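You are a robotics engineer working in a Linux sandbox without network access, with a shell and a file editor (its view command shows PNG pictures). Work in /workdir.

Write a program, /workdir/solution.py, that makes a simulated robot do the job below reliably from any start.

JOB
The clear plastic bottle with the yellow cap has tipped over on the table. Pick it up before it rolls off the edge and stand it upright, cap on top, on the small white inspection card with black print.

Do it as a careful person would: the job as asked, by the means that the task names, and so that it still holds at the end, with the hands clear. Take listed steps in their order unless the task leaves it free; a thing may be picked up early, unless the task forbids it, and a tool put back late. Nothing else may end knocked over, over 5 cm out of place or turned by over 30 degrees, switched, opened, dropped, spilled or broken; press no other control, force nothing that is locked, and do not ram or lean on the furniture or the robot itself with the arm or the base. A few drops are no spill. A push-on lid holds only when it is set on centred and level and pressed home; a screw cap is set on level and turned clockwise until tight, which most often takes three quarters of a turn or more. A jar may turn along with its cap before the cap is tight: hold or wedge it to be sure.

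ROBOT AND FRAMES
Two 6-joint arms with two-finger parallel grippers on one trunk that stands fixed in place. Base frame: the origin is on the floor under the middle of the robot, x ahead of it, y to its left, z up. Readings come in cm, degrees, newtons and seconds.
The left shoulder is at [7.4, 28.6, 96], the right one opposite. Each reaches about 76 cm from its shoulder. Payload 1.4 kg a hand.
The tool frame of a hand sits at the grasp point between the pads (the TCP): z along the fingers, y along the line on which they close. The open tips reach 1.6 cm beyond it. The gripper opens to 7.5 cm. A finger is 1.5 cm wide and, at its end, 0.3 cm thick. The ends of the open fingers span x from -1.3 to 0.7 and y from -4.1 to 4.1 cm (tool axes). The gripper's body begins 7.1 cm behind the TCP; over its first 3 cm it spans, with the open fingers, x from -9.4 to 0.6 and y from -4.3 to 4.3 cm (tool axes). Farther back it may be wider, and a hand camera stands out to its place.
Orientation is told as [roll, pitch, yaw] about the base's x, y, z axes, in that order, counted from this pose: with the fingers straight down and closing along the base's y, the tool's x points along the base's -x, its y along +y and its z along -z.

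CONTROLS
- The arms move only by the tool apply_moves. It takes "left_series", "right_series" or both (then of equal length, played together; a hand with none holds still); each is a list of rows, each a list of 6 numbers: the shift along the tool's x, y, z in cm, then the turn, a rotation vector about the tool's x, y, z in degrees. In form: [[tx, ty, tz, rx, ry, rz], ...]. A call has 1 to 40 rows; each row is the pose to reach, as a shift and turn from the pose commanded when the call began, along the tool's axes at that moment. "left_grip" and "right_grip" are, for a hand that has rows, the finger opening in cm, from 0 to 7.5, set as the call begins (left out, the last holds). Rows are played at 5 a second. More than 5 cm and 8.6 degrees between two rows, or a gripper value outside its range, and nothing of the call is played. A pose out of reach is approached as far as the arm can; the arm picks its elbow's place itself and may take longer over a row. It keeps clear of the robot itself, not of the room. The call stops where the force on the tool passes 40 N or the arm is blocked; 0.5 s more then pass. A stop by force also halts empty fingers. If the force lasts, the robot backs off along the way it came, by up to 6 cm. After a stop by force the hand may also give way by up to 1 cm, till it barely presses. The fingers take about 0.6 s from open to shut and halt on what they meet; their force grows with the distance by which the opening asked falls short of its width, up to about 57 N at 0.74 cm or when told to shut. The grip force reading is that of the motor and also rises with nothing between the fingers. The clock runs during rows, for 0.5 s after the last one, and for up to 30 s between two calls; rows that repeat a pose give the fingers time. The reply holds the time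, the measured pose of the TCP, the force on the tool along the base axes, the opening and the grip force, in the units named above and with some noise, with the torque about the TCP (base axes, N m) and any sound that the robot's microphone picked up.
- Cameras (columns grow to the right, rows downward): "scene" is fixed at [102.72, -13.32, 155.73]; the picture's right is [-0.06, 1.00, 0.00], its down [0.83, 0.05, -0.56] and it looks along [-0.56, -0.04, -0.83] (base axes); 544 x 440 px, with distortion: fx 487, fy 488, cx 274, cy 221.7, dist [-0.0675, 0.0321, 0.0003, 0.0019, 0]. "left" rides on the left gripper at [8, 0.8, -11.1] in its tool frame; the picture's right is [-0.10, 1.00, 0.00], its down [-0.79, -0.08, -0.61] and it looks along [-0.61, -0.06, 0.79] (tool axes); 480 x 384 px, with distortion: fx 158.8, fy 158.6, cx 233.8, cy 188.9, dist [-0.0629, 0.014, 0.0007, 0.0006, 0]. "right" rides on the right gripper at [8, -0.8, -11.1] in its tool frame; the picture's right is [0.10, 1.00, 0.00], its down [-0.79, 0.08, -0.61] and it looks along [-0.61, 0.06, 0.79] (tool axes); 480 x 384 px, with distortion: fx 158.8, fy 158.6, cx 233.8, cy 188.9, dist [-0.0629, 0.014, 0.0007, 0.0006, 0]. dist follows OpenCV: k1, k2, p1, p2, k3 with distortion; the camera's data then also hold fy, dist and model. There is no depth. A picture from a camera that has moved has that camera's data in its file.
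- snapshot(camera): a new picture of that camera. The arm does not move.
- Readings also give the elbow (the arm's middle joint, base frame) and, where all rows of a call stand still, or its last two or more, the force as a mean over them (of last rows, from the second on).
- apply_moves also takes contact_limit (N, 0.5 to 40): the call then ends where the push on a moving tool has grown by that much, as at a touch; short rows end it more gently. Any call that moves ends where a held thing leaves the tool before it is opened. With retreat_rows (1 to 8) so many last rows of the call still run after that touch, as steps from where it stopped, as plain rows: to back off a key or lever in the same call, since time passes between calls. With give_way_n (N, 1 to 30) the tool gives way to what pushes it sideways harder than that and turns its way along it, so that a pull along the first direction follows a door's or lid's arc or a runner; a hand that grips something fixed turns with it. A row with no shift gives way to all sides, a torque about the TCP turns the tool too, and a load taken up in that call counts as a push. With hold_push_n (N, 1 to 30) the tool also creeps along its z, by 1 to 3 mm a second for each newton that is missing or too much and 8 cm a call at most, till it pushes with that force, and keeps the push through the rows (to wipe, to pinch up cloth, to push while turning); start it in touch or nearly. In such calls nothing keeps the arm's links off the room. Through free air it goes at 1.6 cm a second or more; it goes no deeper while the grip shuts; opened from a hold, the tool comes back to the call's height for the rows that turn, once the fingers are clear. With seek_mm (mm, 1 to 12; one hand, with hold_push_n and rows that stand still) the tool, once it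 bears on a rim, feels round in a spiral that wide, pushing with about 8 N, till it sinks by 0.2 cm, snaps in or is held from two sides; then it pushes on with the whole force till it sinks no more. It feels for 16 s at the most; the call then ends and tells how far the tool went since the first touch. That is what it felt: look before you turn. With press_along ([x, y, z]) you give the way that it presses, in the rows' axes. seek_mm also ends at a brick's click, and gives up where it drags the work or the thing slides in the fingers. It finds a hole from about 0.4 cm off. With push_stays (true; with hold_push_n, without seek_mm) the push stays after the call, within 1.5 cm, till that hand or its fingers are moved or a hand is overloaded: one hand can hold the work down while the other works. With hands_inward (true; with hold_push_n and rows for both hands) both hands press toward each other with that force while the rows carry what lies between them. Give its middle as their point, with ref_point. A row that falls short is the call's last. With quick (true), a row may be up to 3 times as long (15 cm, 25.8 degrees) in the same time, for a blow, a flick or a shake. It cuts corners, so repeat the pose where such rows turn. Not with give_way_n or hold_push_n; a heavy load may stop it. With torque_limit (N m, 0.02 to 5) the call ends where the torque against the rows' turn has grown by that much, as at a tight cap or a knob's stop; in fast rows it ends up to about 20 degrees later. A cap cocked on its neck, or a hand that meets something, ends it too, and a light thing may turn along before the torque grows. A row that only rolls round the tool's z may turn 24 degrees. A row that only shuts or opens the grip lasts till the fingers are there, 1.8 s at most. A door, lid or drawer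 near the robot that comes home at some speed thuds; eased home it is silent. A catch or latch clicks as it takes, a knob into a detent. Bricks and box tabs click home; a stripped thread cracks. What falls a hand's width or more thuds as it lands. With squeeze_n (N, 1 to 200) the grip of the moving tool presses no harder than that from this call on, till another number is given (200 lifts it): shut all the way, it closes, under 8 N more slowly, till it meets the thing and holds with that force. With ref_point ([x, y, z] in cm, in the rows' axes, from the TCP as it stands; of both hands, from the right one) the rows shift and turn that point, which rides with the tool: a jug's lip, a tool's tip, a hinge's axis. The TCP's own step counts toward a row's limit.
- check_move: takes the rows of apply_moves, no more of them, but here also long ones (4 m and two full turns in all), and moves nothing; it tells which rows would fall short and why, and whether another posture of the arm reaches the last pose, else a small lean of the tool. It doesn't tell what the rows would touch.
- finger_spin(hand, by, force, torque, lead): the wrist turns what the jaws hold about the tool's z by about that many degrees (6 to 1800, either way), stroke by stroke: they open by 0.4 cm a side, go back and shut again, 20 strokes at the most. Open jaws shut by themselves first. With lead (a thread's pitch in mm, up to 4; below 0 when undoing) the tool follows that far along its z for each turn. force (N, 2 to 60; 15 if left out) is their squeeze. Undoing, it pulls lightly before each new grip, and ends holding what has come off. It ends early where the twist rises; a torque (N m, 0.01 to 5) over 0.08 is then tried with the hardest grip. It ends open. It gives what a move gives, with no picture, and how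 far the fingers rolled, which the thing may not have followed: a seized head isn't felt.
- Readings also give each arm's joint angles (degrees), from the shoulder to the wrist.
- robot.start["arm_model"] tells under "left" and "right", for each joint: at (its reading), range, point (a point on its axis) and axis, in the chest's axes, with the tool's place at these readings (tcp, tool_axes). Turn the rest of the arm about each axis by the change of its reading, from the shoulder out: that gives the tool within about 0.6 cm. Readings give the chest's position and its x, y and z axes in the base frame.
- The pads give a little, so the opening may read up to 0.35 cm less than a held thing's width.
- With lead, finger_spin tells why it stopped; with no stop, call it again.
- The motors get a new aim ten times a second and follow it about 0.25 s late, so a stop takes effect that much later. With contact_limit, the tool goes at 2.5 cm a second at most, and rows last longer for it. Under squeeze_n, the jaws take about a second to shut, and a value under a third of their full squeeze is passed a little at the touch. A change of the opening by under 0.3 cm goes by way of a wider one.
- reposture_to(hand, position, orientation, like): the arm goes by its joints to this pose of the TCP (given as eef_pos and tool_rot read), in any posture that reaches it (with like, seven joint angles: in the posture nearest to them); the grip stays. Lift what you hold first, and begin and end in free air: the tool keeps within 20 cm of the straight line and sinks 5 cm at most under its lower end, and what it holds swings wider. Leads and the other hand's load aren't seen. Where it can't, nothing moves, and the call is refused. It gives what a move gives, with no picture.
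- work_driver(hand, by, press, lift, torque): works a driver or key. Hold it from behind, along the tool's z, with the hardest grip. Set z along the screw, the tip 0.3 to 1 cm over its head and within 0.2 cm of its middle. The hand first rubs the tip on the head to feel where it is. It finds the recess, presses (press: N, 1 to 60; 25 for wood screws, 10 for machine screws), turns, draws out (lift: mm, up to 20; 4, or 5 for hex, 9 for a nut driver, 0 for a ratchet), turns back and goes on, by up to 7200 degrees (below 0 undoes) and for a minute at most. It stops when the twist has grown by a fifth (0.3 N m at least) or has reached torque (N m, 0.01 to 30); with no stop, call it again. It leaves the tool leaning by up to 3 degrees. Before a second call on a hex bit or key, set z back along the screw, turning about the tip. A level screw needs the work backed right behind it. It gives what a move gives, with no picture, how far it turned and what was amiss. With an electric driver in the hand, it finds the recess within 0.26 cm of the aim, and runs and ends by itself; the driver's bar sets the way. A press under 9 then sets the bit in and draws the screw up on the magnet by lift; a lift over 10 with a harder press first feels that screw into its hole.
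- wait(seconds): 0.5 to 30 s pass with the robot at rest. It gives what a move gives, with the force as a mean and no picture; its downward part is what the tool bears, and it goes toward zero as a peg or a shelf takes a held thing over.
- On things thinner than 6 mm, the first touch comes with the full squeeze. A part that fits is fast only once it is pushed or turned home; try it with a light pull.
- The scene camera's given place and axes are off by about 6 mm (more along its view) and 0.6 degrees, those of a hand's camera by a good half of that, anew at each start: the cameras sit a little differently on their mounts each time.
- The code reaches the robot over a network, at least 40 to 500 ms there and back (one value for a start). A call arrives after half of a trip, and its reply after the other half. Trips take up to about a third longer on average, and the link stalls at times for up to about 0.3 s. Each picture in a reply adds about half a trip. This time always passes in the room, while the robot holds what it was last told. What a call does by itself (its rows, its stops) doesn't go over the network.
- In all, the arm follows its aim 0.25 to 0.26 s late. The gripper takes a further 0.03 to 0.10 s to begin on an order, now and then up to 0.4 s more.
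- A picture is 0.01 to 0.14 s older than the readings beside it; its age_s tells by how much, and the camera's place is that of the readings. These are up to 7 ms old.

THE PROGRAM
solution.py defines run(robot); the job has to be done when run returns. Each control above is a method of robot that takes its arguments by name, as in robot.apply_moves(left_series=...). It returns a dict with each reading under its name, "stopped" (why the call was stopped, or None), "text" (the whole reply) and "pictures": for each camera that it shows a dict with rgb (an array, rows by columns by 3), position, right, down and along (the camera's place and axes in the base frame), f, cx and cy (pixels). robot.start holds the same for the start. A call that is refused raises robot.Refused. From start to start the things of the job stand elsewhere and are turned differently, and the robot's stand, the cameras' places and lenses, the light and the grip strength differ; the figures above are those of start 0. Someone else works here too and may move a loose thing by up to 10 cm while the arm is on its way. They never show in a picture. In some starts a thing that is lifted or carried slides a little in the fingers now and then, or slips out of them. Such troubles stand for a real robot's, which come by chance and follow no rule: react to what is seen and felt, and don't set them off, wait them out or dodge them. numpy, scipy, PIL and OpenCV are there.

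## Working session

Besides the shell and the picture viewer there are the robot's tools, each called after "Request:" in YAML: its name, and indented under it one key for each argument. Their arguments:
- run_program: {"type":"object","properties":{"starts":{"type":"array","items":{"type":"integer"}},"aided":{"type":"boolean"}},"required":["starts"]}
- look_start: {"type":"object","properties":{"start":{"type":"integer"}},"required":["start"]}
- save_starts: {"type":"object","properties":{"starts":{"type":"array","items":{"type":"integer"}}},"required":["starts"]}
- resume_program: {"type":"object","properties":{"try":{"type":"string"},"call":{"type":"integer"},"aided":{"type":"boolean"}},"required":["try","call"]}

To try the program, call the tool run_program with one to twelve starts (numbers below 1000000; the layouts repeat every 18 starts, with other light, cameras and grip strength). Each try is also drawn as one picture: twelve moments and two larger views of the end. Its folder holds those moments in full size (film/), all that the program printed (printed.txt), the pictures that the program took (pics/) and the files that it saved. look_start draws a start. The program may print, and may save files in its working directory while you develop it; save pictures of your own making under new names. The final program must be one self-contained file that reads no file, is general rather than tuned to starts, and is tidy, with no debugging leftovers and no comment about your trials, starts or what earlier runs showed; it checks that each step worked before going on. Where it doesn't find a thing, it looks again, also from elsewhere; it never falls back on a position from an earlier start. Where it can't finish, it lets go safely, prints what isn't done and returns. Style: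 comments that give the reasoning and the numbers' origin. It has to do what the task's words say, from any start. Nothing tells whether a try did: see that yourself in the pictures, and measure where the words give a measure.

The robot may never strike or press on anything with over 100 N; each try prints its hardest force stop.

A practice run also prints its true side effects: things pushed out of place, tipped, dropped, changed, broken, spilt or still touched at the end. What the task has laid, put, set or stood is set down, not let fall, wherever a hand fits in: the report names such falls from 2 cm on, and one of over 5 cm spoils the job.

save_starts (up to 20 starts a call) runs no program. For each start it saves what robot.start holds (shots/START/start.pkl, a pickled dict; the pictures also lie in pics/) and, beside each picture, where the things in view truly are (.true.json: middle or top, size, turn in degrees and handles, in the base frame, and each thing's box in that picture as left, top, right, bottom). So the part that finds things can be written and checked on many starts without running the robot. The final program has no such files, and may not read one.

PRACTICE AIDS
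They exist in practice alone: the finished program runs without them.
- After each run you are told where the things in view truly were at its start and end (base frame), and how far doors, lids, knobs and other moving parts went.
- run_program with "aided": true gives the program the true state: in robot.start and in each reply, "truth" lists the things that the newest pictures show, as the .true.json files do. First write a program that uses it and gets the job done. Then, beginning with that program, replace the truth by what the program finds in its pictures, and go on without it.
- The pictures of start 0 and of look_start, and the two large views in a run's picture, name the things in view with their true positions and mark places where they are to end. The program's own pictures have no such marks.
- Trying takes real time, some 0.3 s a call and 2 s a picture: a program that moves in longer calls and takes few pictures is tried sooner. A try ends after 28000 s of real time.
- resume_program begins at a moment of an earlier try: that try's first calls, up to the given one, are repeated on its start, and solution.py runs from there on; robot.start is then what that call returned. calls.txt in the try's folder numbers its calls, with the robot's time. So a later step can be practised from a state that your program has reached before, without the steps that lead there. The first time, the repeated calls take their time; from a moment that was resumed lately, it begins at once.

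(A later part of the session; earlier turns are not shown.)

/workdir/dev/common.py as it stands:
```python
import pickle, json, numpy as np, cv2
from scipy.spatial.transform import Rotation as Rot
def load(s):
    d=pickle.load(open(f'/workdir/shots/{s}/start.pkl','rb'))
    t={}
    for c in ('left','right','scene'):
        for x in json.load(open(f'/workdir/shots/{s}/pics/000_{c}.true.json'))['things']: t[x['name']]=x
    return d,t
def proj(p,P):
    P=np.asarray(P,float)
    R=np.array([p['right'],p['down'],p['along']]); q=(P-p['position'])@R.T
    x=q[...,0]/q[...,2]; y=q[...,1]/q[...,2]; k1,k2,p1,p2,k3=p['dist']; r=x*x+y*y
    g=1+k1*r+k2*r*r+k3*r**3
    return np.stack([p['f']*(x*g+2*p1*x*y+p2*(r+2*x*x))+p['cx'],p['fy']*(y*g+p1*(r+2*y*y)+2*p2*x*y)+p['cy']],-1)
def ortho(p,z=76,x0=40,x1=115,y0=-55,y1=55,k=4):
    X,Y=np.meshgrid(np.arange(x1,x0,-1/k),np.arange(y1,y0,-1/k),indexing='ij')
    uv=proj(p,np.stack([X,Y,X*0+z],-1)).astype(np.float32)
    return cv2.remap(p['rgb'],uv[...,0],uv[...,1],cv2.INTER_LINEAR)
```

View /workdir/pics/o.png

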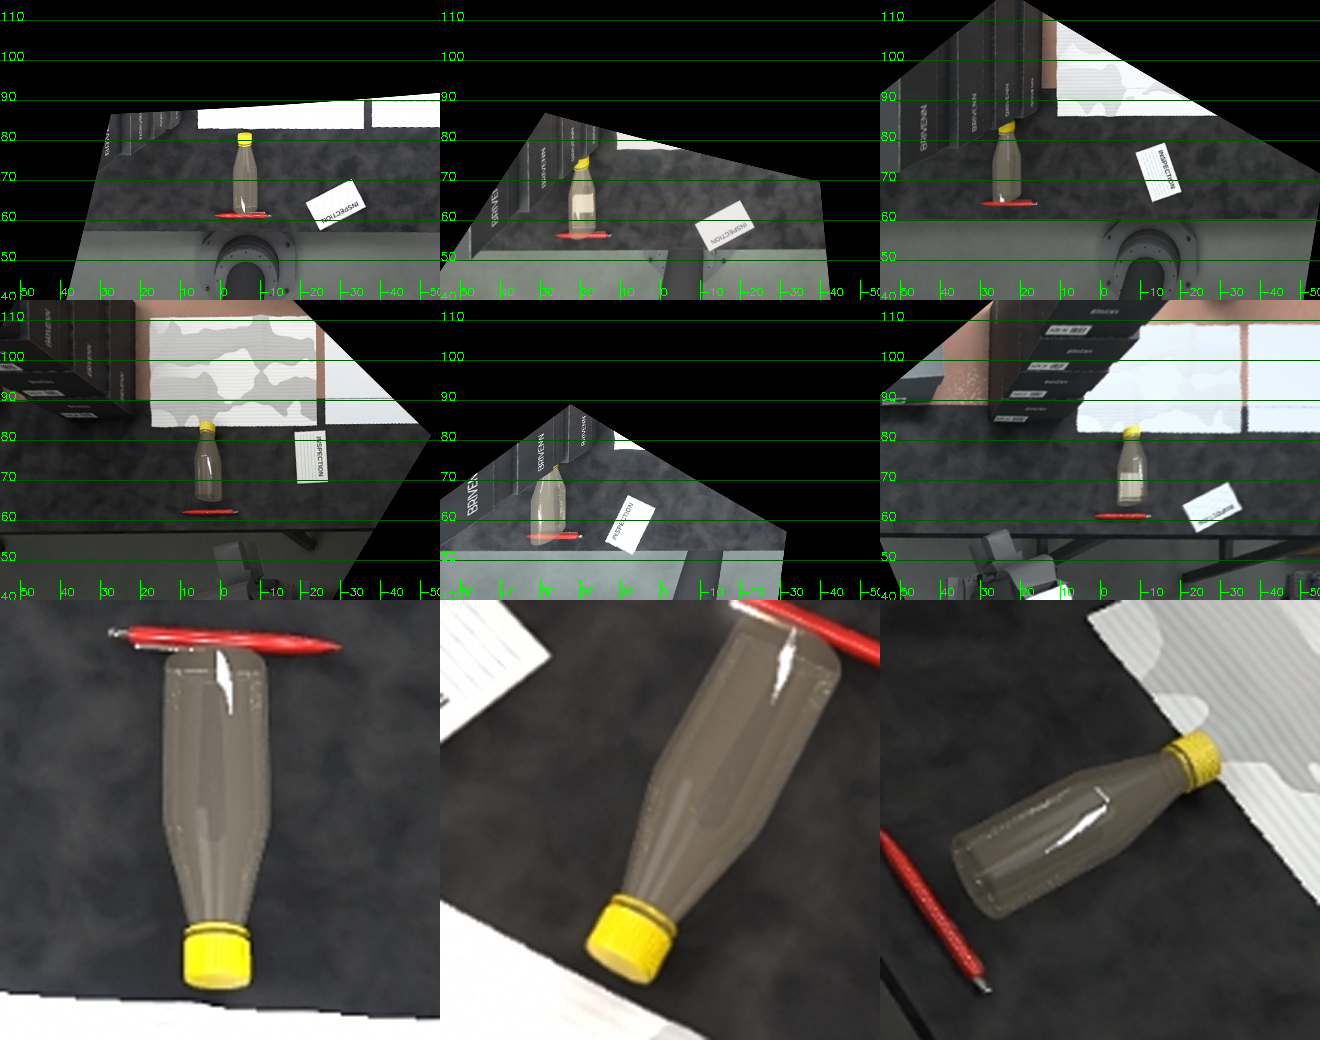

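```bash
cd /workdir/dev; cat > kin.py <<'E'
import numpy as np
from scipy.spatial.transform import Rotation as Rot
def rot(axis,deg):
    a=np.asarray(axis,float); a=a/np.linalg.norm(a); t=np.radians(deg)
    K=np.array([[0,-a[2],a[1]],[a[2],0,-a[0]],[-a[1],a[0],0]])
    return np.eye(3)+np.sin(t)*K+(1-np.cos(t))*K@K
DOWN=np.diag([-1.,1,-1])
def R_of(rpy): return Rot.from_euler('xyz',rpy,degrees=True).as_matrix()@DOWN
class Kin:
    def __init__(s,start,side):
        m=start['arm_model'][side]; C=np.array(start['chest axes']).T; c=np.array(start['chest position'])
        s.idx=[i for i,a in enumerate(m['axis']) if np.any(a)]
        s.axis=np.array(m['axis'])[s.idx]@C.T; s.point=np.array(m['point'])[s.idx]@C.T+c
        s.at=np.array(m['at'])[s.idx]; s.lo,s.hi=np.array(m['range'])[s.idx].T
        s.tcp=C@m['tcp']+c; s.R=C@np.array(m['tool_axes']).T
    def fk(s,q):
        R=np.eye(3); t=np.zeros(3); A=[];P=[]
        for a,p,d in zip(s.axis,s.point,q-s.at):
            A.append(R@a);P.append(R@p+t); r=rot(a,d); t=t+R@(p-r@p); R=R@r
        return R@s.tcp+t,R@s.R,np.array(A),np.array(P)
    def ik(s,p,R,q=None):
        q=s.at.copy() if q is None else q.copy()
        for i in range(60):
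            p0,R0,A,P=s.fk(q)
            e=np.r_[p-p0,20*Rot.from_matrix(R@R0.T).as_rotvec()]
            if np.abs(e).max()<.02: return q,True
            J=np.vstack([np.cross(A,p0-P).T,20*A.T])
            d=np.degrees(J.T@np.linalg.solve(J@J.T+.3*np.eye(6),e))
            q=np.clip(q+d*min(1,20/np.abs(d).max()),s.lo,s.hi)
        return q,False
E
python3 - <<'E'
from common import *; from kin import *
np.set_printoptions(precision=1,suppress=True,linewidth=150)
d,t=load(0); K={s:Kin(d,s) for s in('left','right')}
print(R_of(d['right_tool_rot'])*100,K['right'].R*100)
for x,y in((67.5,-6),(67.5,-1),(62.5,-6.4),(67.5,7),(67.5,19),(72.5,22),(67.5,27)):
  for lean in (0,15,25):
    for a in range(10,90,3):
        R=rot([1,0,0],-lean)@rot([0,1,0],-a)@DOWN
        q,ok=K['left'].ik(np.array([x,y,79.]),R)
        if ok and q[2]<155: print((x,y),'lean',lean,'tilt',a,q, 'cam',np.array([x,y,79.])+R@[8,.8,-11.1]); break
print('place')
for x,y in((74.5,-5.3),(58.8,6.9),(58.3,-15.7),(63.9,-28),(67.4,1)):
  for z in(84,93):
    ok_=[]
    for a in range(10,120,5):
        yaw=np.degrees(np.arctan2(y+30,x-6))
        q,ok=K['right'].ik(np.array([x,y,z]),rot([0,0,1],yaw)@rot([0,1,0],-a)@DOWN)
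        if ok and q[2]<155: ok_.append(a)
    print(x,y,z,ok_)
E
```

```text
[[-100.     0.2    0.4]
 [   0.2  100.     0.9]
 [  -0.3    0.9 -100. ]] [[-100.     0.2    0.4]
 [   0.2  100.     0.8]
 [  -0.4    0.8 -100. ]]
(67.5, -6) lean 0 tilt 67 [ 36.9  88.4  24.    5.6 123.6  16.4] cam [54.2 -5.2 76. ]
(67.5, -6) lean 15 tilt 58 [ 33.3  84.8  26.4  12.  110.6  30.5] cam [53.8 -5.5 77.9]
(67.5, -6) lean 25 tilt 52 [ 30.6  83.5  28.   13.1 100.2  37.6] cam [53.8 -5.1 79.1]
(67.5, -1) lean 0 tilt 55 [ 31.6  84.1  23.9  21.4 115.4  19.4] cam [53.8 -0.2 78.8]
(67.5, -1) lean 15 tilt 49 [ 27.8  79.   32.7  18.5 101.6  29.3] cam [53.9  0.1 80. ]
(67.5, -1) lean 25 tilt 43 [24.7 81.2 28.1 22.2 90.3 34.6] cam [54.1  0.9 81.1]
(62.5, -6.4) lean 0 tilt 52 [ 38.3  83.5  22.7  28.6 119.2  25.9] cam [48.8 -5.6 79.5]
(62.5, -6.4) lean 15 tilt 43 [ 33.9  79.5  28.3  28.6 102.9  34.6] cam [49.1 -4.9 81.4]
(62.5, -6.4) lean 25 tilt 37 [30.7 78.7 30.5 27.1 91.  38.8] cam [49.4 -4.  82.3]
(67.5, 7) lean 0 tilt 43 [ 23.3  80.5  24.6  34.3 105.7  17.5] cam [54.1  7.8 81.7]
(67.5, 7) lean 15 tilt 37 [18.9 82.6 19.7 38.2 90.  24. ] cam [54.4  8.8 82.7]
(67.5, 7) lean 25 tilt 34 [16.1 81.4 23.8 34.7 79.5 27.7] cam [54.7  9.7 82.9]
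(67.5, 19) lean 0 tilt 34 [11.1 75.8 30.3 40.3 96.2  9.3] cam [54.7 19.8 83.7]
(67.5, 19) lean 15 tilt 31 [ 6.7 78.  26.6 42.4 80.8 13.7] cam [54.9 21.2 84. ]
(67.5, 19) lean 25 tilt 31 [ 4.  75.2 34.7 35.3 71.  17.1] cam [54.9 22.  83.6]
(72.5, 22) lean 0 tilt 46 [ 7.9 77.4 32.9 23.9 95.7  5.5] cam [59.  22.8 81. ]
(72.5, 22) lean 15 tilt 43 [ 4.  81.4 24.7 29.4 81.9 13.2] cam [59.1 23.5 81.4]
(72.5, 22) lean 25 tilt 43 [ 1.5 79.6 30.8 23.4 73.1 18.8] cam [59.1 23.9 81.1]
(67.5, 27) lean 0 tilt 31 [ 3.  77.  26.9 45.1 91.6  2.6] cam [54.9 27.8 84.4]
(67.5, 27) lean 15 tilt 31 [-1.3 76.  30.4 42.  76.5  6.7] cam [54.9 29.2 84. ]
(67.5, 27) lean 25 tilt 31 [-4.1 76.9 30.9 40.  66.6  9.8] cam [54.9 30.  83.6]
place
74.5 -5.3 84 [65, 70, 75, 80, 85, 90, 95, 100, 105, 110, 115]
74.5 -5.3 93 [70, 75, 80, 85, 90, 95, 100, 105, 110, 115]
58.8 6.9 84 [40, 45, 50, 55, 60, 65, 70, 75, 80, 85, 90, 95, 100]
58.8 6.9 93 [45, 50, 55, 60, 65, 70, 75, 80, 85, 90, 95, 100, 105, 110]
58.3 -15.7 84 [20, 25, 30, 35, 40, 45, 50, 55, 60, 65, 70, 75, 80, 85, 90]
58.3 -15.7 93 [25, 30, 35, 40, 45, 50, 55, 60, 65, 70, 75, 80, 85, 90, 95]
63.9 -28 84 [25, 30, 35, 40, 45, 50, 55, 60, 65, 70, 75, 80, 85, 90, 95]
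63.9 -28 93 [35, 40, 45, 50, 55, 60, 65, 70, 75, 80, 85, 90, 95, 100]
67.4 1 84 [50, 55, 60, 65, 70, 75, 80, 85, 90, 95, 100, 105, 110, 115]
67.4 1 93 [55, 60, 65, 70, 75, 80, 85, 90, 95, 100, 105, 110, 115]
```

```bash
cd /workdir; cat dev/kin.py > dev/probe_base.py; cat >> dev/probe_base.py <<'E'
import pickle
np.set_printoptions(precision=2,suppress=True,linewidth=170)
LOG=[]
class H:
    def __init__(s,robot):
        s.robot=robot; s.r=robot.start; s.truth={}; s.note(s.r,'start')
    def note(s,r,tag=''):
        LOG.append((tag,r))
        if 'left_eef_pos' in r: s.r=r
        tr=r.get('truth') or []
        if isinstance(tr,dict): tr=tr.get('things',[])
        for t in tr: s.truth[t['name']]=t
        return r
    def pose(s,h): return np.array(s.r[h+'_eef_pos']),R_of(s.r[h+'_tool_rot'])
    def go(s,h,p,R,step=3,tag='',hold=0,grip=None,**kw):
        p0,R0=s.pose(h); d=R0.T@(p-p0); w=Rot.from_matrix(R0.T@R).as_rotvec(degrees=True)
        n=int(max(np.linalg.norm(d)/step,np.linalg.norm(w)/7))+1
        rows=[list(np.r_[d,w]*min(1,(i+1)/n)) for i in range(n+hold)]
        if grip is not None: kw[h+'_grip']=grip
        r=s.note(s.robot.apply_moves(**{h+'_series':rows},**kw),tag)
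        p1,R1=s.pose(h)
        print(tag,h,'t',r['time_s'],'err',p1-p,Rot.from_matrix(R1@R.T).as_rotvec(degrees=True),'F',r[h+'_contact_force'],'gap',r[h+'_finger_gap'],r[h+'_grasp_force'],r['stopped'],list(r['pictures']))
        b=s.truth.get('cleaner bottle'); print('     ',p1,b and (b['centre'],b['yaw'],b['tilt']))
        return r
    def save(s): pickle.dump(LOG,open('log.pkl','wb'))
E
cat dev/probe_base.py > solution.py; cat >> solution.py <<'E'
def run(robot):
    h=H(robot); print(robot.start['truth']); print([a for a in dir(robot) if a[0]!='_'])
    try:
        b=np.array(h.truth['cleaner bottle']['centre'])
        R=rot([0,1,0],-40)@DOWN; g=b+[-5.3,0,0.1]
        r=h.go('left',g-R[:,2]*12+[0,0,3],R,tag='look'); print(r['text'])
        r=h.note(robot.snapshot(camera='left'),'snap'); print(r.keys(),r['text'])
        print(robot.check_move(left_series=[[0,0,30,0,0,0]]))
        g=np.array(h.truth['cleaner bottle']['centre'])+[-5.3,0,0.1]
        h.go('left',g-R[:,2]*7,R,tag='pre')
        h.go('left',g-R[:,2]*7,R,tag='pre')
        h.go('left',g,R,step=1,tag='in')
        h.go('left',g,R,step=1,tag='in')
        r=h.go('left',*h.pose('left'),grip=0,hold=4,squeeze_n=25,tag='grip'); print(r['text'])
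        h.go('left',g+[-2,0,5],R,step=1,tag='lift')
        R2=rot([0,0,1],-60)@R
        h.go('left',np.array([60,8,84.]),R2,step=2,tag='turn')
        Rr=rot([0,0,1],45)@rot([0,1,0],-55)@DOWN
        h.go('right',np.array([57,-12,90.]),Rr,step=3,tag='rlook')
        r=h.note(robot.wait(seconds=1)); print(r['text'])
        h.go('left',g+[-2,0,5],R,step=2,tag='back')
        r=h.go('left',g+[0,0,-1.5],R,step=.4,tag='down',contact_limit=5); print(r['text'])
        h.go('left',*h.pose('left'),grip=7.5,hold=4,tag='open')
        h.go('left',g-R[:,2]*9,R,step=1,tag='out')
        h.note(robot.wait(seconds=20))
        h.go('left',g-R[:,2]*12,R,step=1,tag='out')
    finally: h.save()
E
```

```text
(no output)
```

Request:
run_program:
  starts: [1]
  aided: true

```text
start 1: the program ran to its end; ended at 52 s after 18 calls; force stops 0; side effects: none; picture: runs/002_start1/film.png
truly, at the start (base frame, cm): cleaner bottle middle [72.8, 19.4, 78.8], turned -90.0 degrees; inspection card middle [67.4, 1.0, 76.1], turned -148.0 degrees; pen middle [61.5, 20.2, 76.4], turned -90.0 degrees
truly, at the end (base frame, cm): cleaner bottle middle [70.0, 18.6, 78.9], turned -92.0 degrees; inspection card middle [67.4, 1.0, 76.1], turned -148.0 degrees; pen middle [61.5, 20.2, 76.4], turned -90.0 degrees; bottle cap middle [78.1, 18.6, 78.0], turned -92.0 degrees; shoe box middle [99.4, 19.4, 89.3], turned -90.0 degrees; shoe box lid middle [99.4, 19.4, 90.9], turned -90.0 degrees; shoe box lid middle [99.2, 18.9, 81.9], turned -91.0 degrees; shoe box middle [99.2, 19.8, 98.3], turned -90.0 degrees; shoe box middle [99.2, 18.9, 80.4], turned -91.0 degrees; shoe box lid middle [99.2, 19.8, 99.8], turned -90.0 degrees; foam sheet middle [96.0, -14.5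, 76.4], its own corners [[82.6, 5.8, 76.4], [82.5, -34.9, 76.4], [109.5, -34.9, 76.2], [109.4, 5.9, 76.1]], 100% lying open; packed size 39 shoe box middle [99.4, 20.8, 107.3], turned -90.0 degrees; shoe box lid middle [99.5, 20.8, 108.8], turned -90.0 degrees
 1.34, -1.43]
left_wrist_torque: [0.05, -0.01, 0.05]
left_finger_gap: 5.55
left_grasp_force: 20.8
left_joint angles: [17.3, 54.5, 0.0, 59.2, 33.4, 64.9, -34.8]
left_elbow: [28.45, 22.81, 110.95]
right_eef_pos: [56.66, -12.06, 90.08]
right_tool_rot: [0.3, -54.4, 44.4]
right_contact_force: [-4.7, -0.3, -0.2]
right_mean force: [-4.31, -0.74, 0.24]
right_wrist_torque: [0.01, 0.02, -0.06]
right_finger_gap: 7.5
right_grasp_force: 0.1
right_joint angles: [13.4, 30.8, 0.0, 97.8, 1.4, 64.9, -19.4]
right_elbow: [21.02, -26.2, 118.34]
chest position: [-0.0, 0.0, 96.01]
chest axes: [[1.0, 0.0, 0.0], [0.0, 1.0, 0.0], [0.0, 0.0, 1.0]]
back left t 24.2 err [-0.14 -0.58 -0.23] [-0.77  0.71 -1.44] F [-8.3, 1.4, -1.5] gap 5.55 20.7 None []
      [65.36 18.82 83.67] ([70.6, 18.5, 83.4], -91.0, 92)
down left t 25.5 err [-2.75 -0.47  5.61] [-0.53  2.3  -1.44] F [0.0, 0.1, -1.2] gap 5.55 20.5 stopped in row 2 (left hand): the force on the tool changed by as much as was asked; the commanded pose now lies on the row's line, as far along as the tool got []
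      [64.75 18.93 83.01] ([70.0, 18.7, 82.5], -92.0, 93)
time_s: 25.5
left_eef_pos: [64.75, 18.93, 83.01]
left_tool_rot: [-0.7, -37.7, -1.0]
left_contact_force: [0.0, 0.1, -1.2]
left_wrist_torque: [0.03, 0.08, 0.02]
left_finger_gap: 5.55
left_grasp_force: 20.5
left_joint angles: [11.7, 57.0, 0.0, 59.7, 26.0, 95.8, 8.5]
left_elbow: [29.51, 25.07, 110.42]
right_eef_pos: [56.66, -12.03, 90.11]
right_tool_rot: [0.2, -54.4, 44.5]
right_contact_force: [-0.5, 1.1, 0.5]
right_wrist_torque: [-0.01, -0.02, -0.03]
right_finger_gap: 7.5
right_grasp_force: 0.0
right_joint angles: [13.4, 30.7, 0.0, 97.8, 1.4, 65.0, -19.3]
right_elbow: [21.02, -26.2, 118.34]
left joints allow a turn about the tool's z of: [130.0, -110.0]
chest position: [-0.0, 0.0, 96.01]
chest axes: [[1.0, 0.0, 0.0], [0.0, 1.0, 0.0], [0.0, 0.0, 1.0]]
stopped in row 2 (left hand): the force on the tool changed by as much as was asked; the commanded pose now lies on the row's line, as far along as the tool got
open left t 27.8 err [ 0.29 -0.03  0.16] [-0.09 -0.6   0.04] F [-7.3, 1.8, -0.8] gap 7.45 0.0 None []
      [65.04 18.9  83.17] ([70.0, 18.6, 78.9], -92.0, 97)
out left t 29.7 err [ 0.36  0.07 -0.27] [-0.  -0.2 -0.5] F [8.4, -0.6, -0.6] gap 7.45 0.0 None []
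      [62.07 19.47 85.52] ([70.0, 18.6, 78.9], -92.0, 97)
out left t 52.2 err [ 0.29 -0.1   0.09] [-0.45 -0.7   0.01] F [6.9, -1.1, -1.0] gap 7.45 0.0 None []
      [60.08 19.3  88.18] ([70.0, 18.6, 78.9], -92.0, 97)
```

```bash
cd /workdir/runs/002_start1; ls . pics film; cat calls.txt | cut -c1-150; grep -v -E '^(left|right)_|^chest|^time_s' printed.txt | cut -c1-700 | head -32
```

```text
.:
calls.txt
film
film.png
log.pkl
pics
printed.txt
solution.py

film:
00_0s.png
01_6s.png
02_6s.png
03_12s.png
04_12s.png
05_20s.png
06_20s.png
07_25s.png
08_25s.png
09_51s.png
10_51s.png
11_52s.png

pics:
000_left.json
000_left.png
000_right.json
000_right.png
000_scene.json
000_scene.png
002_left.json
002_left.png
1 2.7 s apply_moves
2 3.0 s snapshot
3 3.5 s check_move
4 5.0 s apply_moves
5 6.0 s apply_moves
6 8.3 s apply_moves
7 9.3 s apply_moves
8 12.2 s apply_moves
9 14.2 s apply_moves
10 16.9 s apply_moves
11 19.7 s apply_moves
12 21.6 s wait
13 24.2 s apply_moves
14 25.5 s apply_moves
15 27.8 s apply_moves
16 29.7 s apply_moves
17 50.5 s wait
18 52.2 s apply_moves
[{'name': 'cleaner bottle', 'centre': [72.8, 19.4, 78.8], 'size': [5.8, 5.8, 17.6], 'yaw': -90.0, 'tilt': 91, 'foot_top_z': [75.2, 82.4]}, {'name': 'inspection card', 'centre': [67.4, 1.0, 76.1], 'size': [12.7, 7.6, 0.2], 'yaw': -148.0, 'tilt': 0, 'foot_top_z': [76.0, 76.2]}, {'name': 'pen', 'centre': [61.5, 20.2, 76.4], 'size': [13.8, 1.3, 1.0], 'yaw': -90.0, 'tilt': 37, 'foot_top_z': [75.6, 77.2]}]
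['Refused', 'start']
look left t 2.7 err [-0.23 -0.09  0.38] [-0.38  0.3   0.08] F [0.0, 0.7, 0.3] gap 7.49 0.0 None []
      [59.56 19.31 91.47] ([72.8, 19.4, 78.8], -90.0, 91)
left joints allow a turn about the tool's z of: [130.0, -110.0]
dict_keys(['stopped', 'text', 'taken', 'truth', 'pictures']) taken
{'stopped': None, 'text': 'left hand would fall short: row 1 (row 1: the arm is stretched; short by 13.1 cm and 0.0 degrees; no clear posture reaches the last pose from here)', 'left hand would fall short': 'row 1 (row 1: the arm is stretched; short by 13.1 cm and 0.0 degrees; no clear posture reaches the last pose from here)', 'truth': [{'name': 'cleaner bottle', 'centre': [72.8, 19.4, 78.8], 'size': [5.8, 5.8, 17.6], 'yaw': -90.0, 'tilt': 91, 'foot_top_z': [75.2, 82.4]}, {'name': 'inspection card', 'centre': [67.4, 1.0, 76.1], 'size': [12.7, 7.6, 0.2], 'yaw': -148.0, 'tilt': 0, 'foot_top_z': [76.0, 76.2]}, {'name': 'pen', 'centre': [61.5, 20.2, 76.4], 'size': [13.8, 1.3, 1.0], 'yaw': -90.0
pre left t 5.0 err [ 0.07 -0.17  0.01] [0.15 0.1  0.03] F [-4.2, 0.9, 0.6] gap 7.49 0.1 None []
      [63.07 19.23 84.27] ([72.8, 19.4, 78.8], -90.0, 91)
pre left t 6.0 err [0.32 0.02 0.15] [ 0.08 -0.6   0.06] F [0.1, 0.3, 0.9] gap 7.49 0.0 None []
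      [63.32 19.42 84.41] ([72.8, 19.4, 78.8], -90.0, 91)
in left t 8.3 err [-0.17  0.19 -0.08] [ 0.38 -0.1   0.02] F [-9.8, 1.6, 0.6] gap 7.49 0.1 None []
      [67.33 19.59 78.82] ([72.8, 19.4, 78.8], -90.0, 91)
in left t 9.3 err [0.07 0.13 0.07] [ 0.15 -0.2   0.03] F [-15.0, 2.7, 1.0] gap 7.49 0.1 None []
      [67.57 19.53 78.97] ([72.8, 19.4, 78.8], -90.0, 91)
grip left t 12.2 err [-0.01 -0.07 -0.04] [-0.15 -0.1  -0.13] F [-1.6, -0.9, 1.0] gap 5.55 20.1 None []
      [67.56 19.46 78.93] ([72.8, 19.4, 78.8], -89.0, 91)
left joints allow a turn about the tool's z of: [130.0, -110.0]
lift left t 14.2 err [-0.52  0.37 -2.22] [ 0.56  2.7  -0.16] F [8.6, -1.1, -2.7] gap 5.55 20.3 None []
      [64.98 19.77 81.68] ([70.2, 19.9, 81.1], -90.0, 94)
turn left t 16.9 err [0.04 0.2  1.26] [ 0.06 -1.11  0.74] F [-0.5, 0.4, -0.8] gap 5.55 20.3 None []
      [60.04  8.2  85.26] ([62.5, 3.4, 85.1], -147.0, 90)
rlook right t 19.7 err [-0.4   0.02  0.05] [-0.3   0.55 -0.26] F [-8.9, -1.8, 0.5] gap 7.5 0.1 None []
      [ 56.6  -11.98  90.05] ([62.5, 3.3, 85.0], -147.0, 90)
back left t 24.2 err [-0.14 -0.58 -0.23] [-0.77  0.71 -1.44] F [-8.3, 1.4, -1.5] gap 5.55 20.7 None []
      [65.36 18.82 83.67] ([70.6, 18.5, 83.4], -91.0, 92)
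down left t 25.5 err [-2.75 -0.47  5.61] [-0.53  2.3  -1.44] F [0.0, 0.1, -1.2] gap 5.55 20.5 stopped in row 2 (left hand): the force on the tool changed by as much as was asked; the commanded pose now lies on the row's line, as far along as the tool got []
      [64.75 18.93 83.01] ([70.0, 18.7, 82.5], -92.0, 93)
left joints allow a turn about the tool's z of: [130.0, -110.0]
stopped in row 2 (left hand): the force on the tool changed by as much as was asked; the commanded pose now lies on the row's line, as far along as the tool got
open left t 27.8 err [ 0.29 -0.03  0.16] [-0.09 -0.6   0.04] F [-7.3, 1.8, -0.8] gap 7.45 0.0 None []
      [65.04 18.9  83.17] ([70.0, 18.6, 78.9], -92.0, 97)
```

View /workdir/runs/002_start1/film.png

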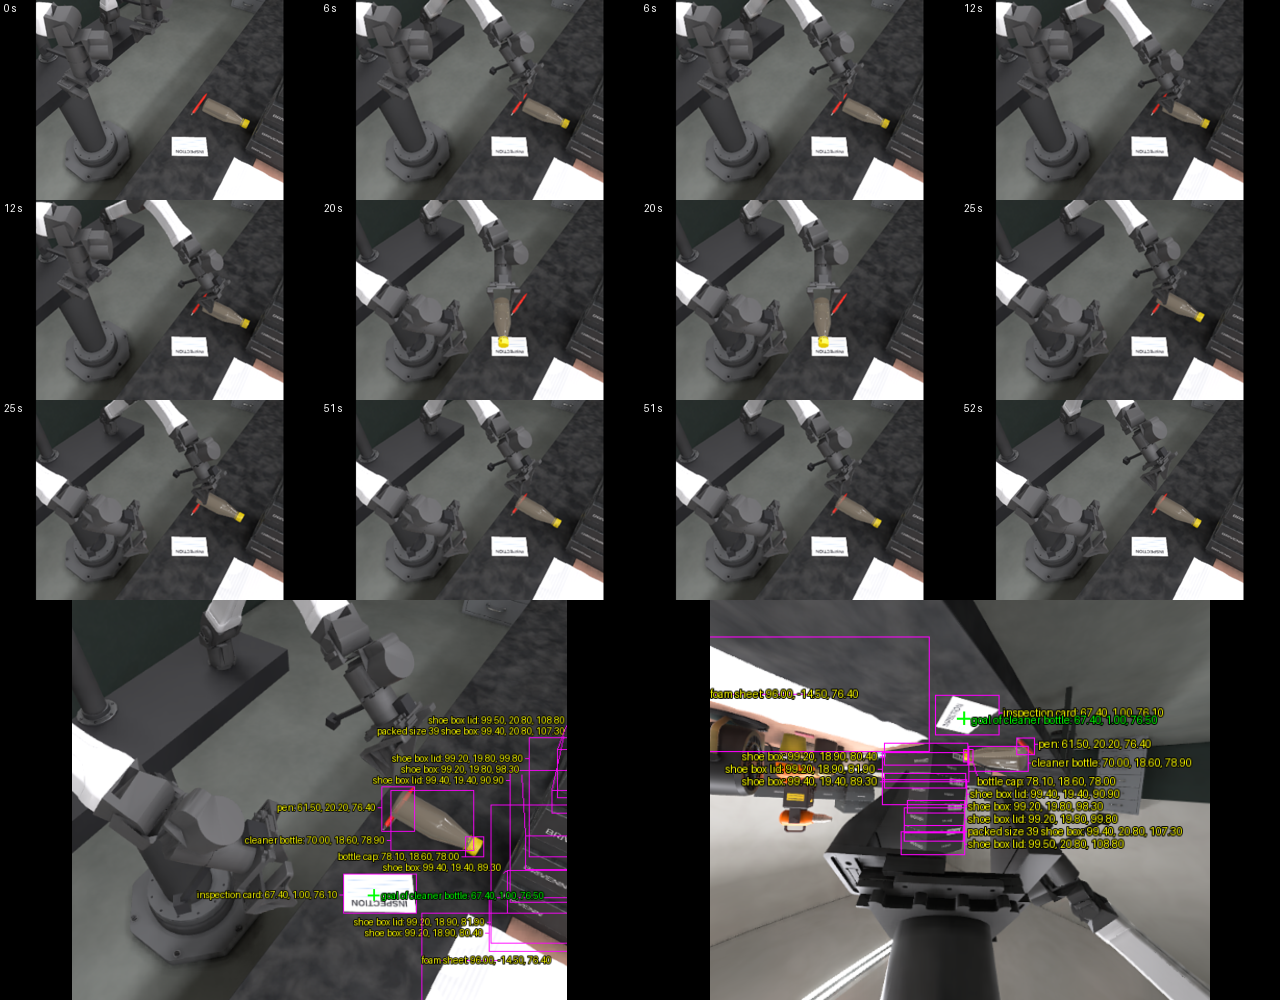

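```bash
cd /workdir; python3 -c "
import cv2,numpy as np
a=cv2.imread('runs/002_start1/pics/002_left.png'); a=cv2.resize(a[::-1,::-1],None,fx=1.8,fy=1.8,interpolation=cv2.INTER_CUBIC)
b=cv2.imread('runs/002_start1/film/05_20s.png'); print(b.shape); b=b[80:400,170:440]; b=cv2.resize(b,(int(b.shape[1]*a.shape[0]/b.shape[0]),a.shape[0]),interpolation=cv2.INTER_CUBIC)
cv2.imwrite('pics/a.png',np.hstack([a,np.clip(b*1.6,0,255).astype('uint8')]))"
```

```text
(400, 640, 3)
```

View /workdir/pics/a.png

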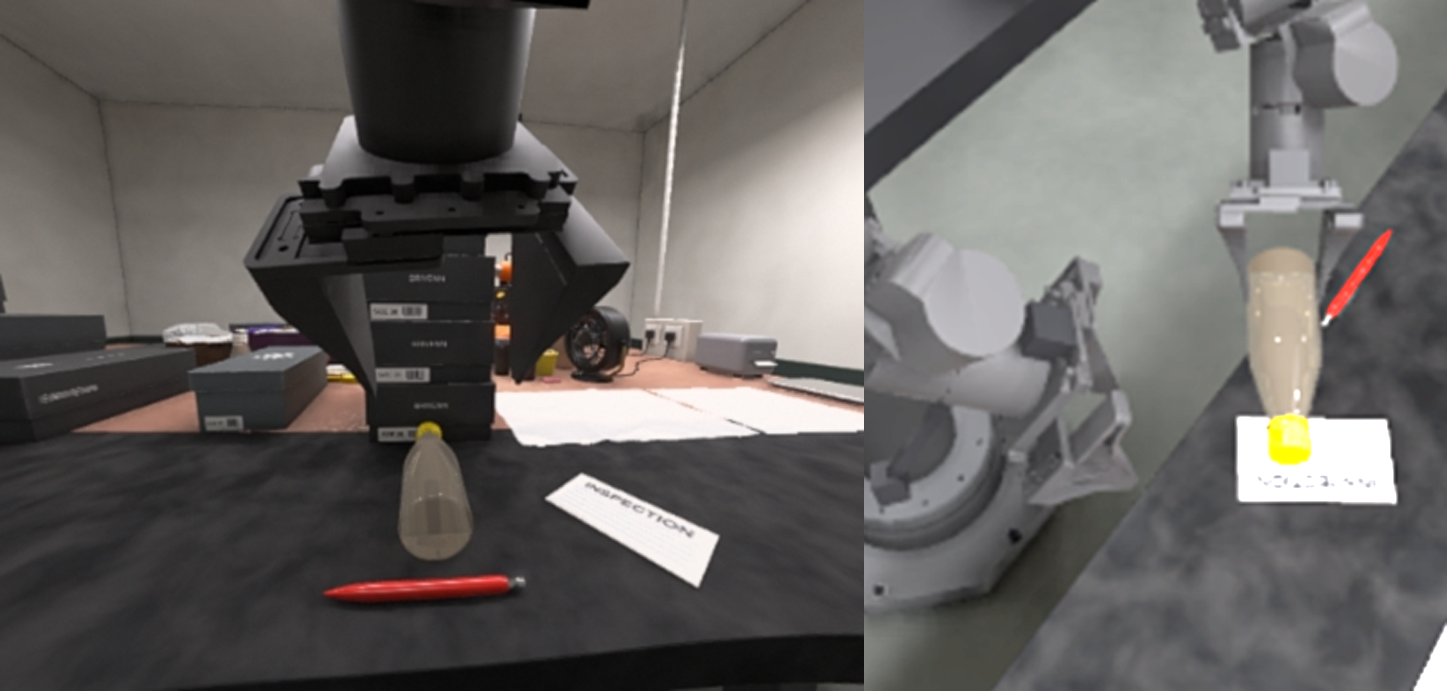

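```bash
cd /workdir/dev; cat > p1_geom.py <<'E'
import cv2
import numpy as np
from scipy import ndimage, optimize
from scipy.spatial.distance import cdist
from scipy.spatial.transform import Rotation

# ---------------------------------------------------------------------------
# Sizes (cm) and small geometry helpers
# ---------------------------------------------------------------------------
TABLE_Z = 76.0                      # measured height of the table top
CARD_Z = TABLE_Z + 0.2              # the card is 2 mm thick
CARD_SIZE = np.array([12.7, 7.6])   # a 5 x 3 inch card
RADIUS = 2.9                        # of the bottle's straight part
UP = np.array([0.0, 0.0, 1.0])
FINGERS_DOWN = np.diag([-1.0, 1.0, -1.0])   # the tool's axes at roll = pitch = yaw = 0
OPEN = 7.5


def unit(v):
    v = np.asarray(v, float)
    return v / np.maximum(np.linalg.norm(v, axis=-1, keepdims=True), 1e-9)


def dot(a, b):
    return np.sum(a * b, axis=-1)


def across(v, axis):
    """The part of v that is square to the unit vector axis."""
    return v - dot(v, axis)[..., None] * axis


def turn(rotvec):
    """Rotation matrices of rotation vectors in degrees."""
    return Rotation.from_rotvec(rotvec, degrees=True).as_matrix()


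def turn_of(matrix):
    return Rotation.from_matrix(matrix).as_rotvec(degrees=True)


def angle(a, b):
    return np.degrees(np.arccos(np.clip(dot(unit(a), unit(b)), -1, 1)))


def swing(a, b):
    """The shortest rotation that takes direction a to direction b."""
    return turn(unit(np.cross(a, b)) * angle(a, b)[..., None])


def heading(yaw):
    yaw = np.radians(yaw)
    return np.stack([np.cos(yaw), np.sin(yaw), 0 * yaw], axis=-1)


def pose(axes, place):
    """4 x 4 poses from axes (as columns) and places; both may be batches."""
    axes, place = np.asarray(axes, float), np.asarray(place, float)
    out = np.zeros(np.broadcast_shapes(axes.shape[:-2], place.shape[:-1]) + (4, 4))
    out[..., :3, :3], out[..., :3, 3], out[..., 3, 3] = axes, place, 1
    return out


def shifted(frame, by):
    return pose(frame[..., :3, :3], frame[..., :3, 3] + by)


def backed(tool, by):
    """The tool's pose drawn back along its fingers."""
    return shifted(tool, -by * tool[..., :3, 2])


def carry(frame, points):
    """Points (n x 3) given in a frame, or in each of a batch of frames."""
    return points @ np.swapaxes(frame[..., :3, :3], -1, -2) + frame[..., None, :3, 3]


def line(first, last, step=2.0, step_turn=6.0):
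    """Poses on the straight way from first (left out) to last."""
    shift = last[:3, 3] - first[:3, 3]
    spin = turn_of(last[:3, :3] @ first[:3, :3].T)
    count = int(max(np.linalg.norm(shift) / step, np.linalg.norm(spin) / step_turn)) + 1
    part = np.arange(1, count + 1)[:, None] / count
    return pose(turn(part * spin) @ first[:3, :3], first[:3, 3] + part * shift)


def grip_pose(foot, axis, height, slant, side):
    """The tool's pose that grips a bottle `height` above its foot.

    `slant` is the angle between the fingers and the way to the cap, `side` the
    direction from the bottle's axis to the hand. The hand's camera is on the
    side of the foot.
    """
    side = unit(across(side, axis))
    slant = np.radians(slant)[..., None]
    z = np.cos(slant) * axis - np.sin(slant) * side
    x = -np.sin(slant) * axis - np.cos(slant) * side
    return pose(np.stack([x, np.cross(z, x), z], axis=-1), foot + np.asarray(height)[..., None] * axis)


# ---------------------------------------------------------------------------
# Reach and room of an arm
# ---------------------------------------------------------------------------
class Linkage:
    """Closed-form inverse kinematics, with all lengths from robot.start["arm_model"].

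    A swivel carries a plane in which shoulder, elbow and wrist bend. The last
    two axes (a sideways bend and the roll) cross in that plane, at the `hub`.
    """

    def __init__(self, start, side):
        model = start["arm_model"][side]
        chest = pose(np.transpose(start["chest axes"]), start["chest position"])
        real = np.any(model["axis"], axis=1)
        axes = unit(np.array(model["axis"])[real] @ chest[:3, :3].T)
        points = carry(chest, np.array(model["point"])[real])
        tool = chest @ pose(np.transpose(model["tool_axes"]), model["tcp"])
        self.low, self.high = np.array(model["range"])[real].T
        self.swivel, shoulder, elbow, wrist = points[:4]
        hub = points[5] + axes[5] * dot(points[4] - points[5], axes[5])
        self.hub = carry(np.linalg.inv(tool), hub[None])
        ahead = np.cross(axes[1], UP)
        self.shoulder = dot(shoulder - self.swivel, ahead), (shoulder - self.swivel)[2]
        self.upper, self.fore, self.link = np.linalg.norm(np.diff([shoulder, elbow, wrist, hub], axis=0), axis=1)
        # The sense of each joint's reading, against the angles as solve() counts them.
        self.sense = np.sign([axes[0, 2], 1, -1, 1,
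                              dot(axes[4], np.cross(hub - wrist, axes[1])), dot(axes[5], tool[:3, 2])])
        self.sense[2] = 1
        self.zero = np.zeros(6)
        self.zero = np.array(model["at"])[real] - self.solve(tool)[0]

    def solve(self, tool):
        """Joint angles, and the places of elbow, wrist and hub, for tool poses."""
        hub = carry(tool, self.hub)[..., 0, :]
        ahead = unit(across(hub - self.swivel, UP))
        normal = np.cross(UP, ahead)
        x, y, z = (tool[..., :3, i] for i in range(3))
        link = unit(across(z, normal))
        wrist = hub - self.link * link
        shoulder = self.swivel + self.shoulder[0] * ahead + self.shoulder[1] * UP
        span = wrist - shoulder
        length = np.linalg.norm(span, axis=-1)
        a, b = self.upper, self.fore
        bend = np.arccos(np.clip((length ** 2 - a * a - b * b) / (2 * a * b), -1, 1))
        lean = np.arctan2(dot(span, ahead), span[..., 2]) - np.arctan2(b * np.sin(bend), a + b * np.cos(bend))
        elbow = shoulder + a * (np.sin(lean)[..., None] * ahead + np.cos(lean)[..., None] * UP)
        pin = np.cross(normal, link)
        angles = np.stack([np.arctan2(ahead[..., 1], ahead[..., 0]), lean, bend,
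                           np.arctan2(dot(link, ahead), link[..., 2]) - lean - bend,
                           np.arcsin(np.clip(dot(z, normal), -1, 1)),
                           np.arctan2(-dot(pin, y), dot(pin, x))], axis=-1)
        middle = (self.low + self.high) / 2
        joints = (np.degrees(angles) * self.sense + self.zero - middle + 180) % 360 - 180 + middle
        return joints, elbow, wrist, hub

    def slack(self, tool):
        """Degrees to the nearest joint limit; below 0 is out of reach.

        The elbow is kept bent by 12 degrees more than its limit: nearly
        straight it gains no reach, and only swings fast.
        """
        joints = self.solve(tool)[0]
        return np.minimum(joints - self.low - [0, 0, 12, 0, 0, 0], self.high - joints).min(axis=-1)

    def balls(self, tool, gap):
        """Centres and radii of balls that fill the hand and the forearm."""
        hand = hand_balls(gap)
        _, elbow, wrist, hub = self.solve(tool)
        motor = unit(np.cross(hub - wrist, np.cross(UP, hub - self.swivel)))
        arm = [elbow + k * (wrist - elbow) for k in np.linspace(0, 1, 6)] + [hub + 5.5 * motor, wrist + 4 * motor]
        centres = np.concatenate([carry(tool, hand[:, :3]), np.stack(arm, axis=-2)], axis=-2)
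        return centres, np.r_[hand[:, 3], np.full(len(arm), 4.0)]


def hand_balls(gap):
    """Rows of x, y, z, radius in the tool's frame, from the gripper's data sheet and its pictures."""
    # A finger is a wedge that widens from its tip to the slide; y counts outward from the pad.
    finger = [(0.4, 0.15, 1.3, 0.3), (-1.0, 0.15, 1.3, 0.3), (-0.1, 0.4, -0.2, 0.5), (-1.8, 0.4, -0.2, 0.5),
              (-0.7, 0.8, -2.0, 0.8), (-3.0, 0.8, -2.0, 0.8), (-1.5, 1.3, -4.0, 1.2), (-4.5, 1.3, -4.0, 1.2),
              (-2.2, 2.2, -6.3, 1.6), (-6.4, 2.2, -6.3, 1.6)]
    balls = [(x, sign * (gap / 2 + y), z, r) for x, y, z, r in finger for sign in (-1, 1)]
    balls += [(x, y, -8.6, 1.8) for x in (-1.0, -4.4, -7.8) for y in (-2.8, 0.0, 2.8)]     # slide
    balls += [(-4.4, 0.0, z, 3.3) for z in (-11.5, -14.5, -17.5)]                            # motors
    balls += [(1.0, 0.0, -13.0, 1.2), (4.5, 0.0, -12.5, 1.2), (8.6, 0.0, -11.9, 2.2)]        # camera on its stalk
    return np.array(balls)
E
python3 - <<'E'
from common import *; from kin import Kin,R_of; from p1_geom import *
np.set_printoptions(precision=1,suppress=True,linewidth=150)
d,t=load(1)
rng=np.random.default_rng(0)
for s in('left','right'):
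    K=Kin(d,s); L=Linkage(d,s); print(L.sense,L.zero,L.upper,L.fore,L.link,L.hub,L.shoulder)
    for i in range(4):
        q=np.array([20,50,70,10,90,0])+rng.uniform(-1,1,6)*[40,30,40,60,70,110]
        p,R,_,_=K.fk(q); print(L.solve(pose(R,p))[0]-q)
ims=[]
for s,side in((1,'right'),(18,'left'),(18,'right'),(16,'right'),(7,'right'),(13,'right')):
    d,t=load(s); p=d['pictures']['scene']; L=Linkage(d,side)
    T=pose(R_of(d[side+'_tool_rot']),d[side+'_eef_pos']); c,r=L.balls(T,7.5)
    k=2; im=cv2.resize(np.clip(p['rgb']*1.8,0,255).astype('uint8'),None,fx=k,fy=k,interpolation=cv2.INTER_CUBIC)
    uv=proj(p,c)*k; dep=(c-p['position'])@p['along']
    for (u,v),rr,z in zip(uv,r,dep): cv2.circle(im,(int(u),int(v)),int(rr*p['f']*k/z),(0,255,0),1)
    u,v=uv[24].astype(int); im=cv2.copyMakeBorder(im,220,220,220,220,0); ims.append(im[v:v+440,u:u+440])
cv2.imwrite('../pics/a.png',np.vstack([np.hstack(ims[:3]),np.hstack(ims[3:])])[...,::-1])
E
```

```text
[-1.  1.  1.  1.  1. -1.] [ -0.   -0.   13.8 -13.8  90.   -0. ] 26.396939227527124 25.22355100731901 7.400204879589707 [[ -4.4   0.  -16.6]] (np.float64(1.9990247949804305), np.float64(4.090000000000003))
[ 0. -0.  0. -0.  0.  0.]
[ 0. -0. -0.  0.  0.  0.]
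[ 0. -0.  0. -0.  0.  0.]
[ 0. -0.  0. -0. -0.  0.]
[ 1.  1.  1.  1. -1.  1.] [  0.   -0.   13.8 -13.8  90.   -0. ] 26.396496036610685 25.22534490246062 7.396493444605593 [[ -4.4   0.  -16.6]] (np.float64(1.9997176378524486), np.float64(4.090000000000003))
[ 0. -0.  0. -0. -0. -0.]
[-0.  0. -0.  0.  0. -0.]
[ 0. -0.  0.  0.  0.  0.]
[-0.  0. -0.  0. -0.  0.]
```

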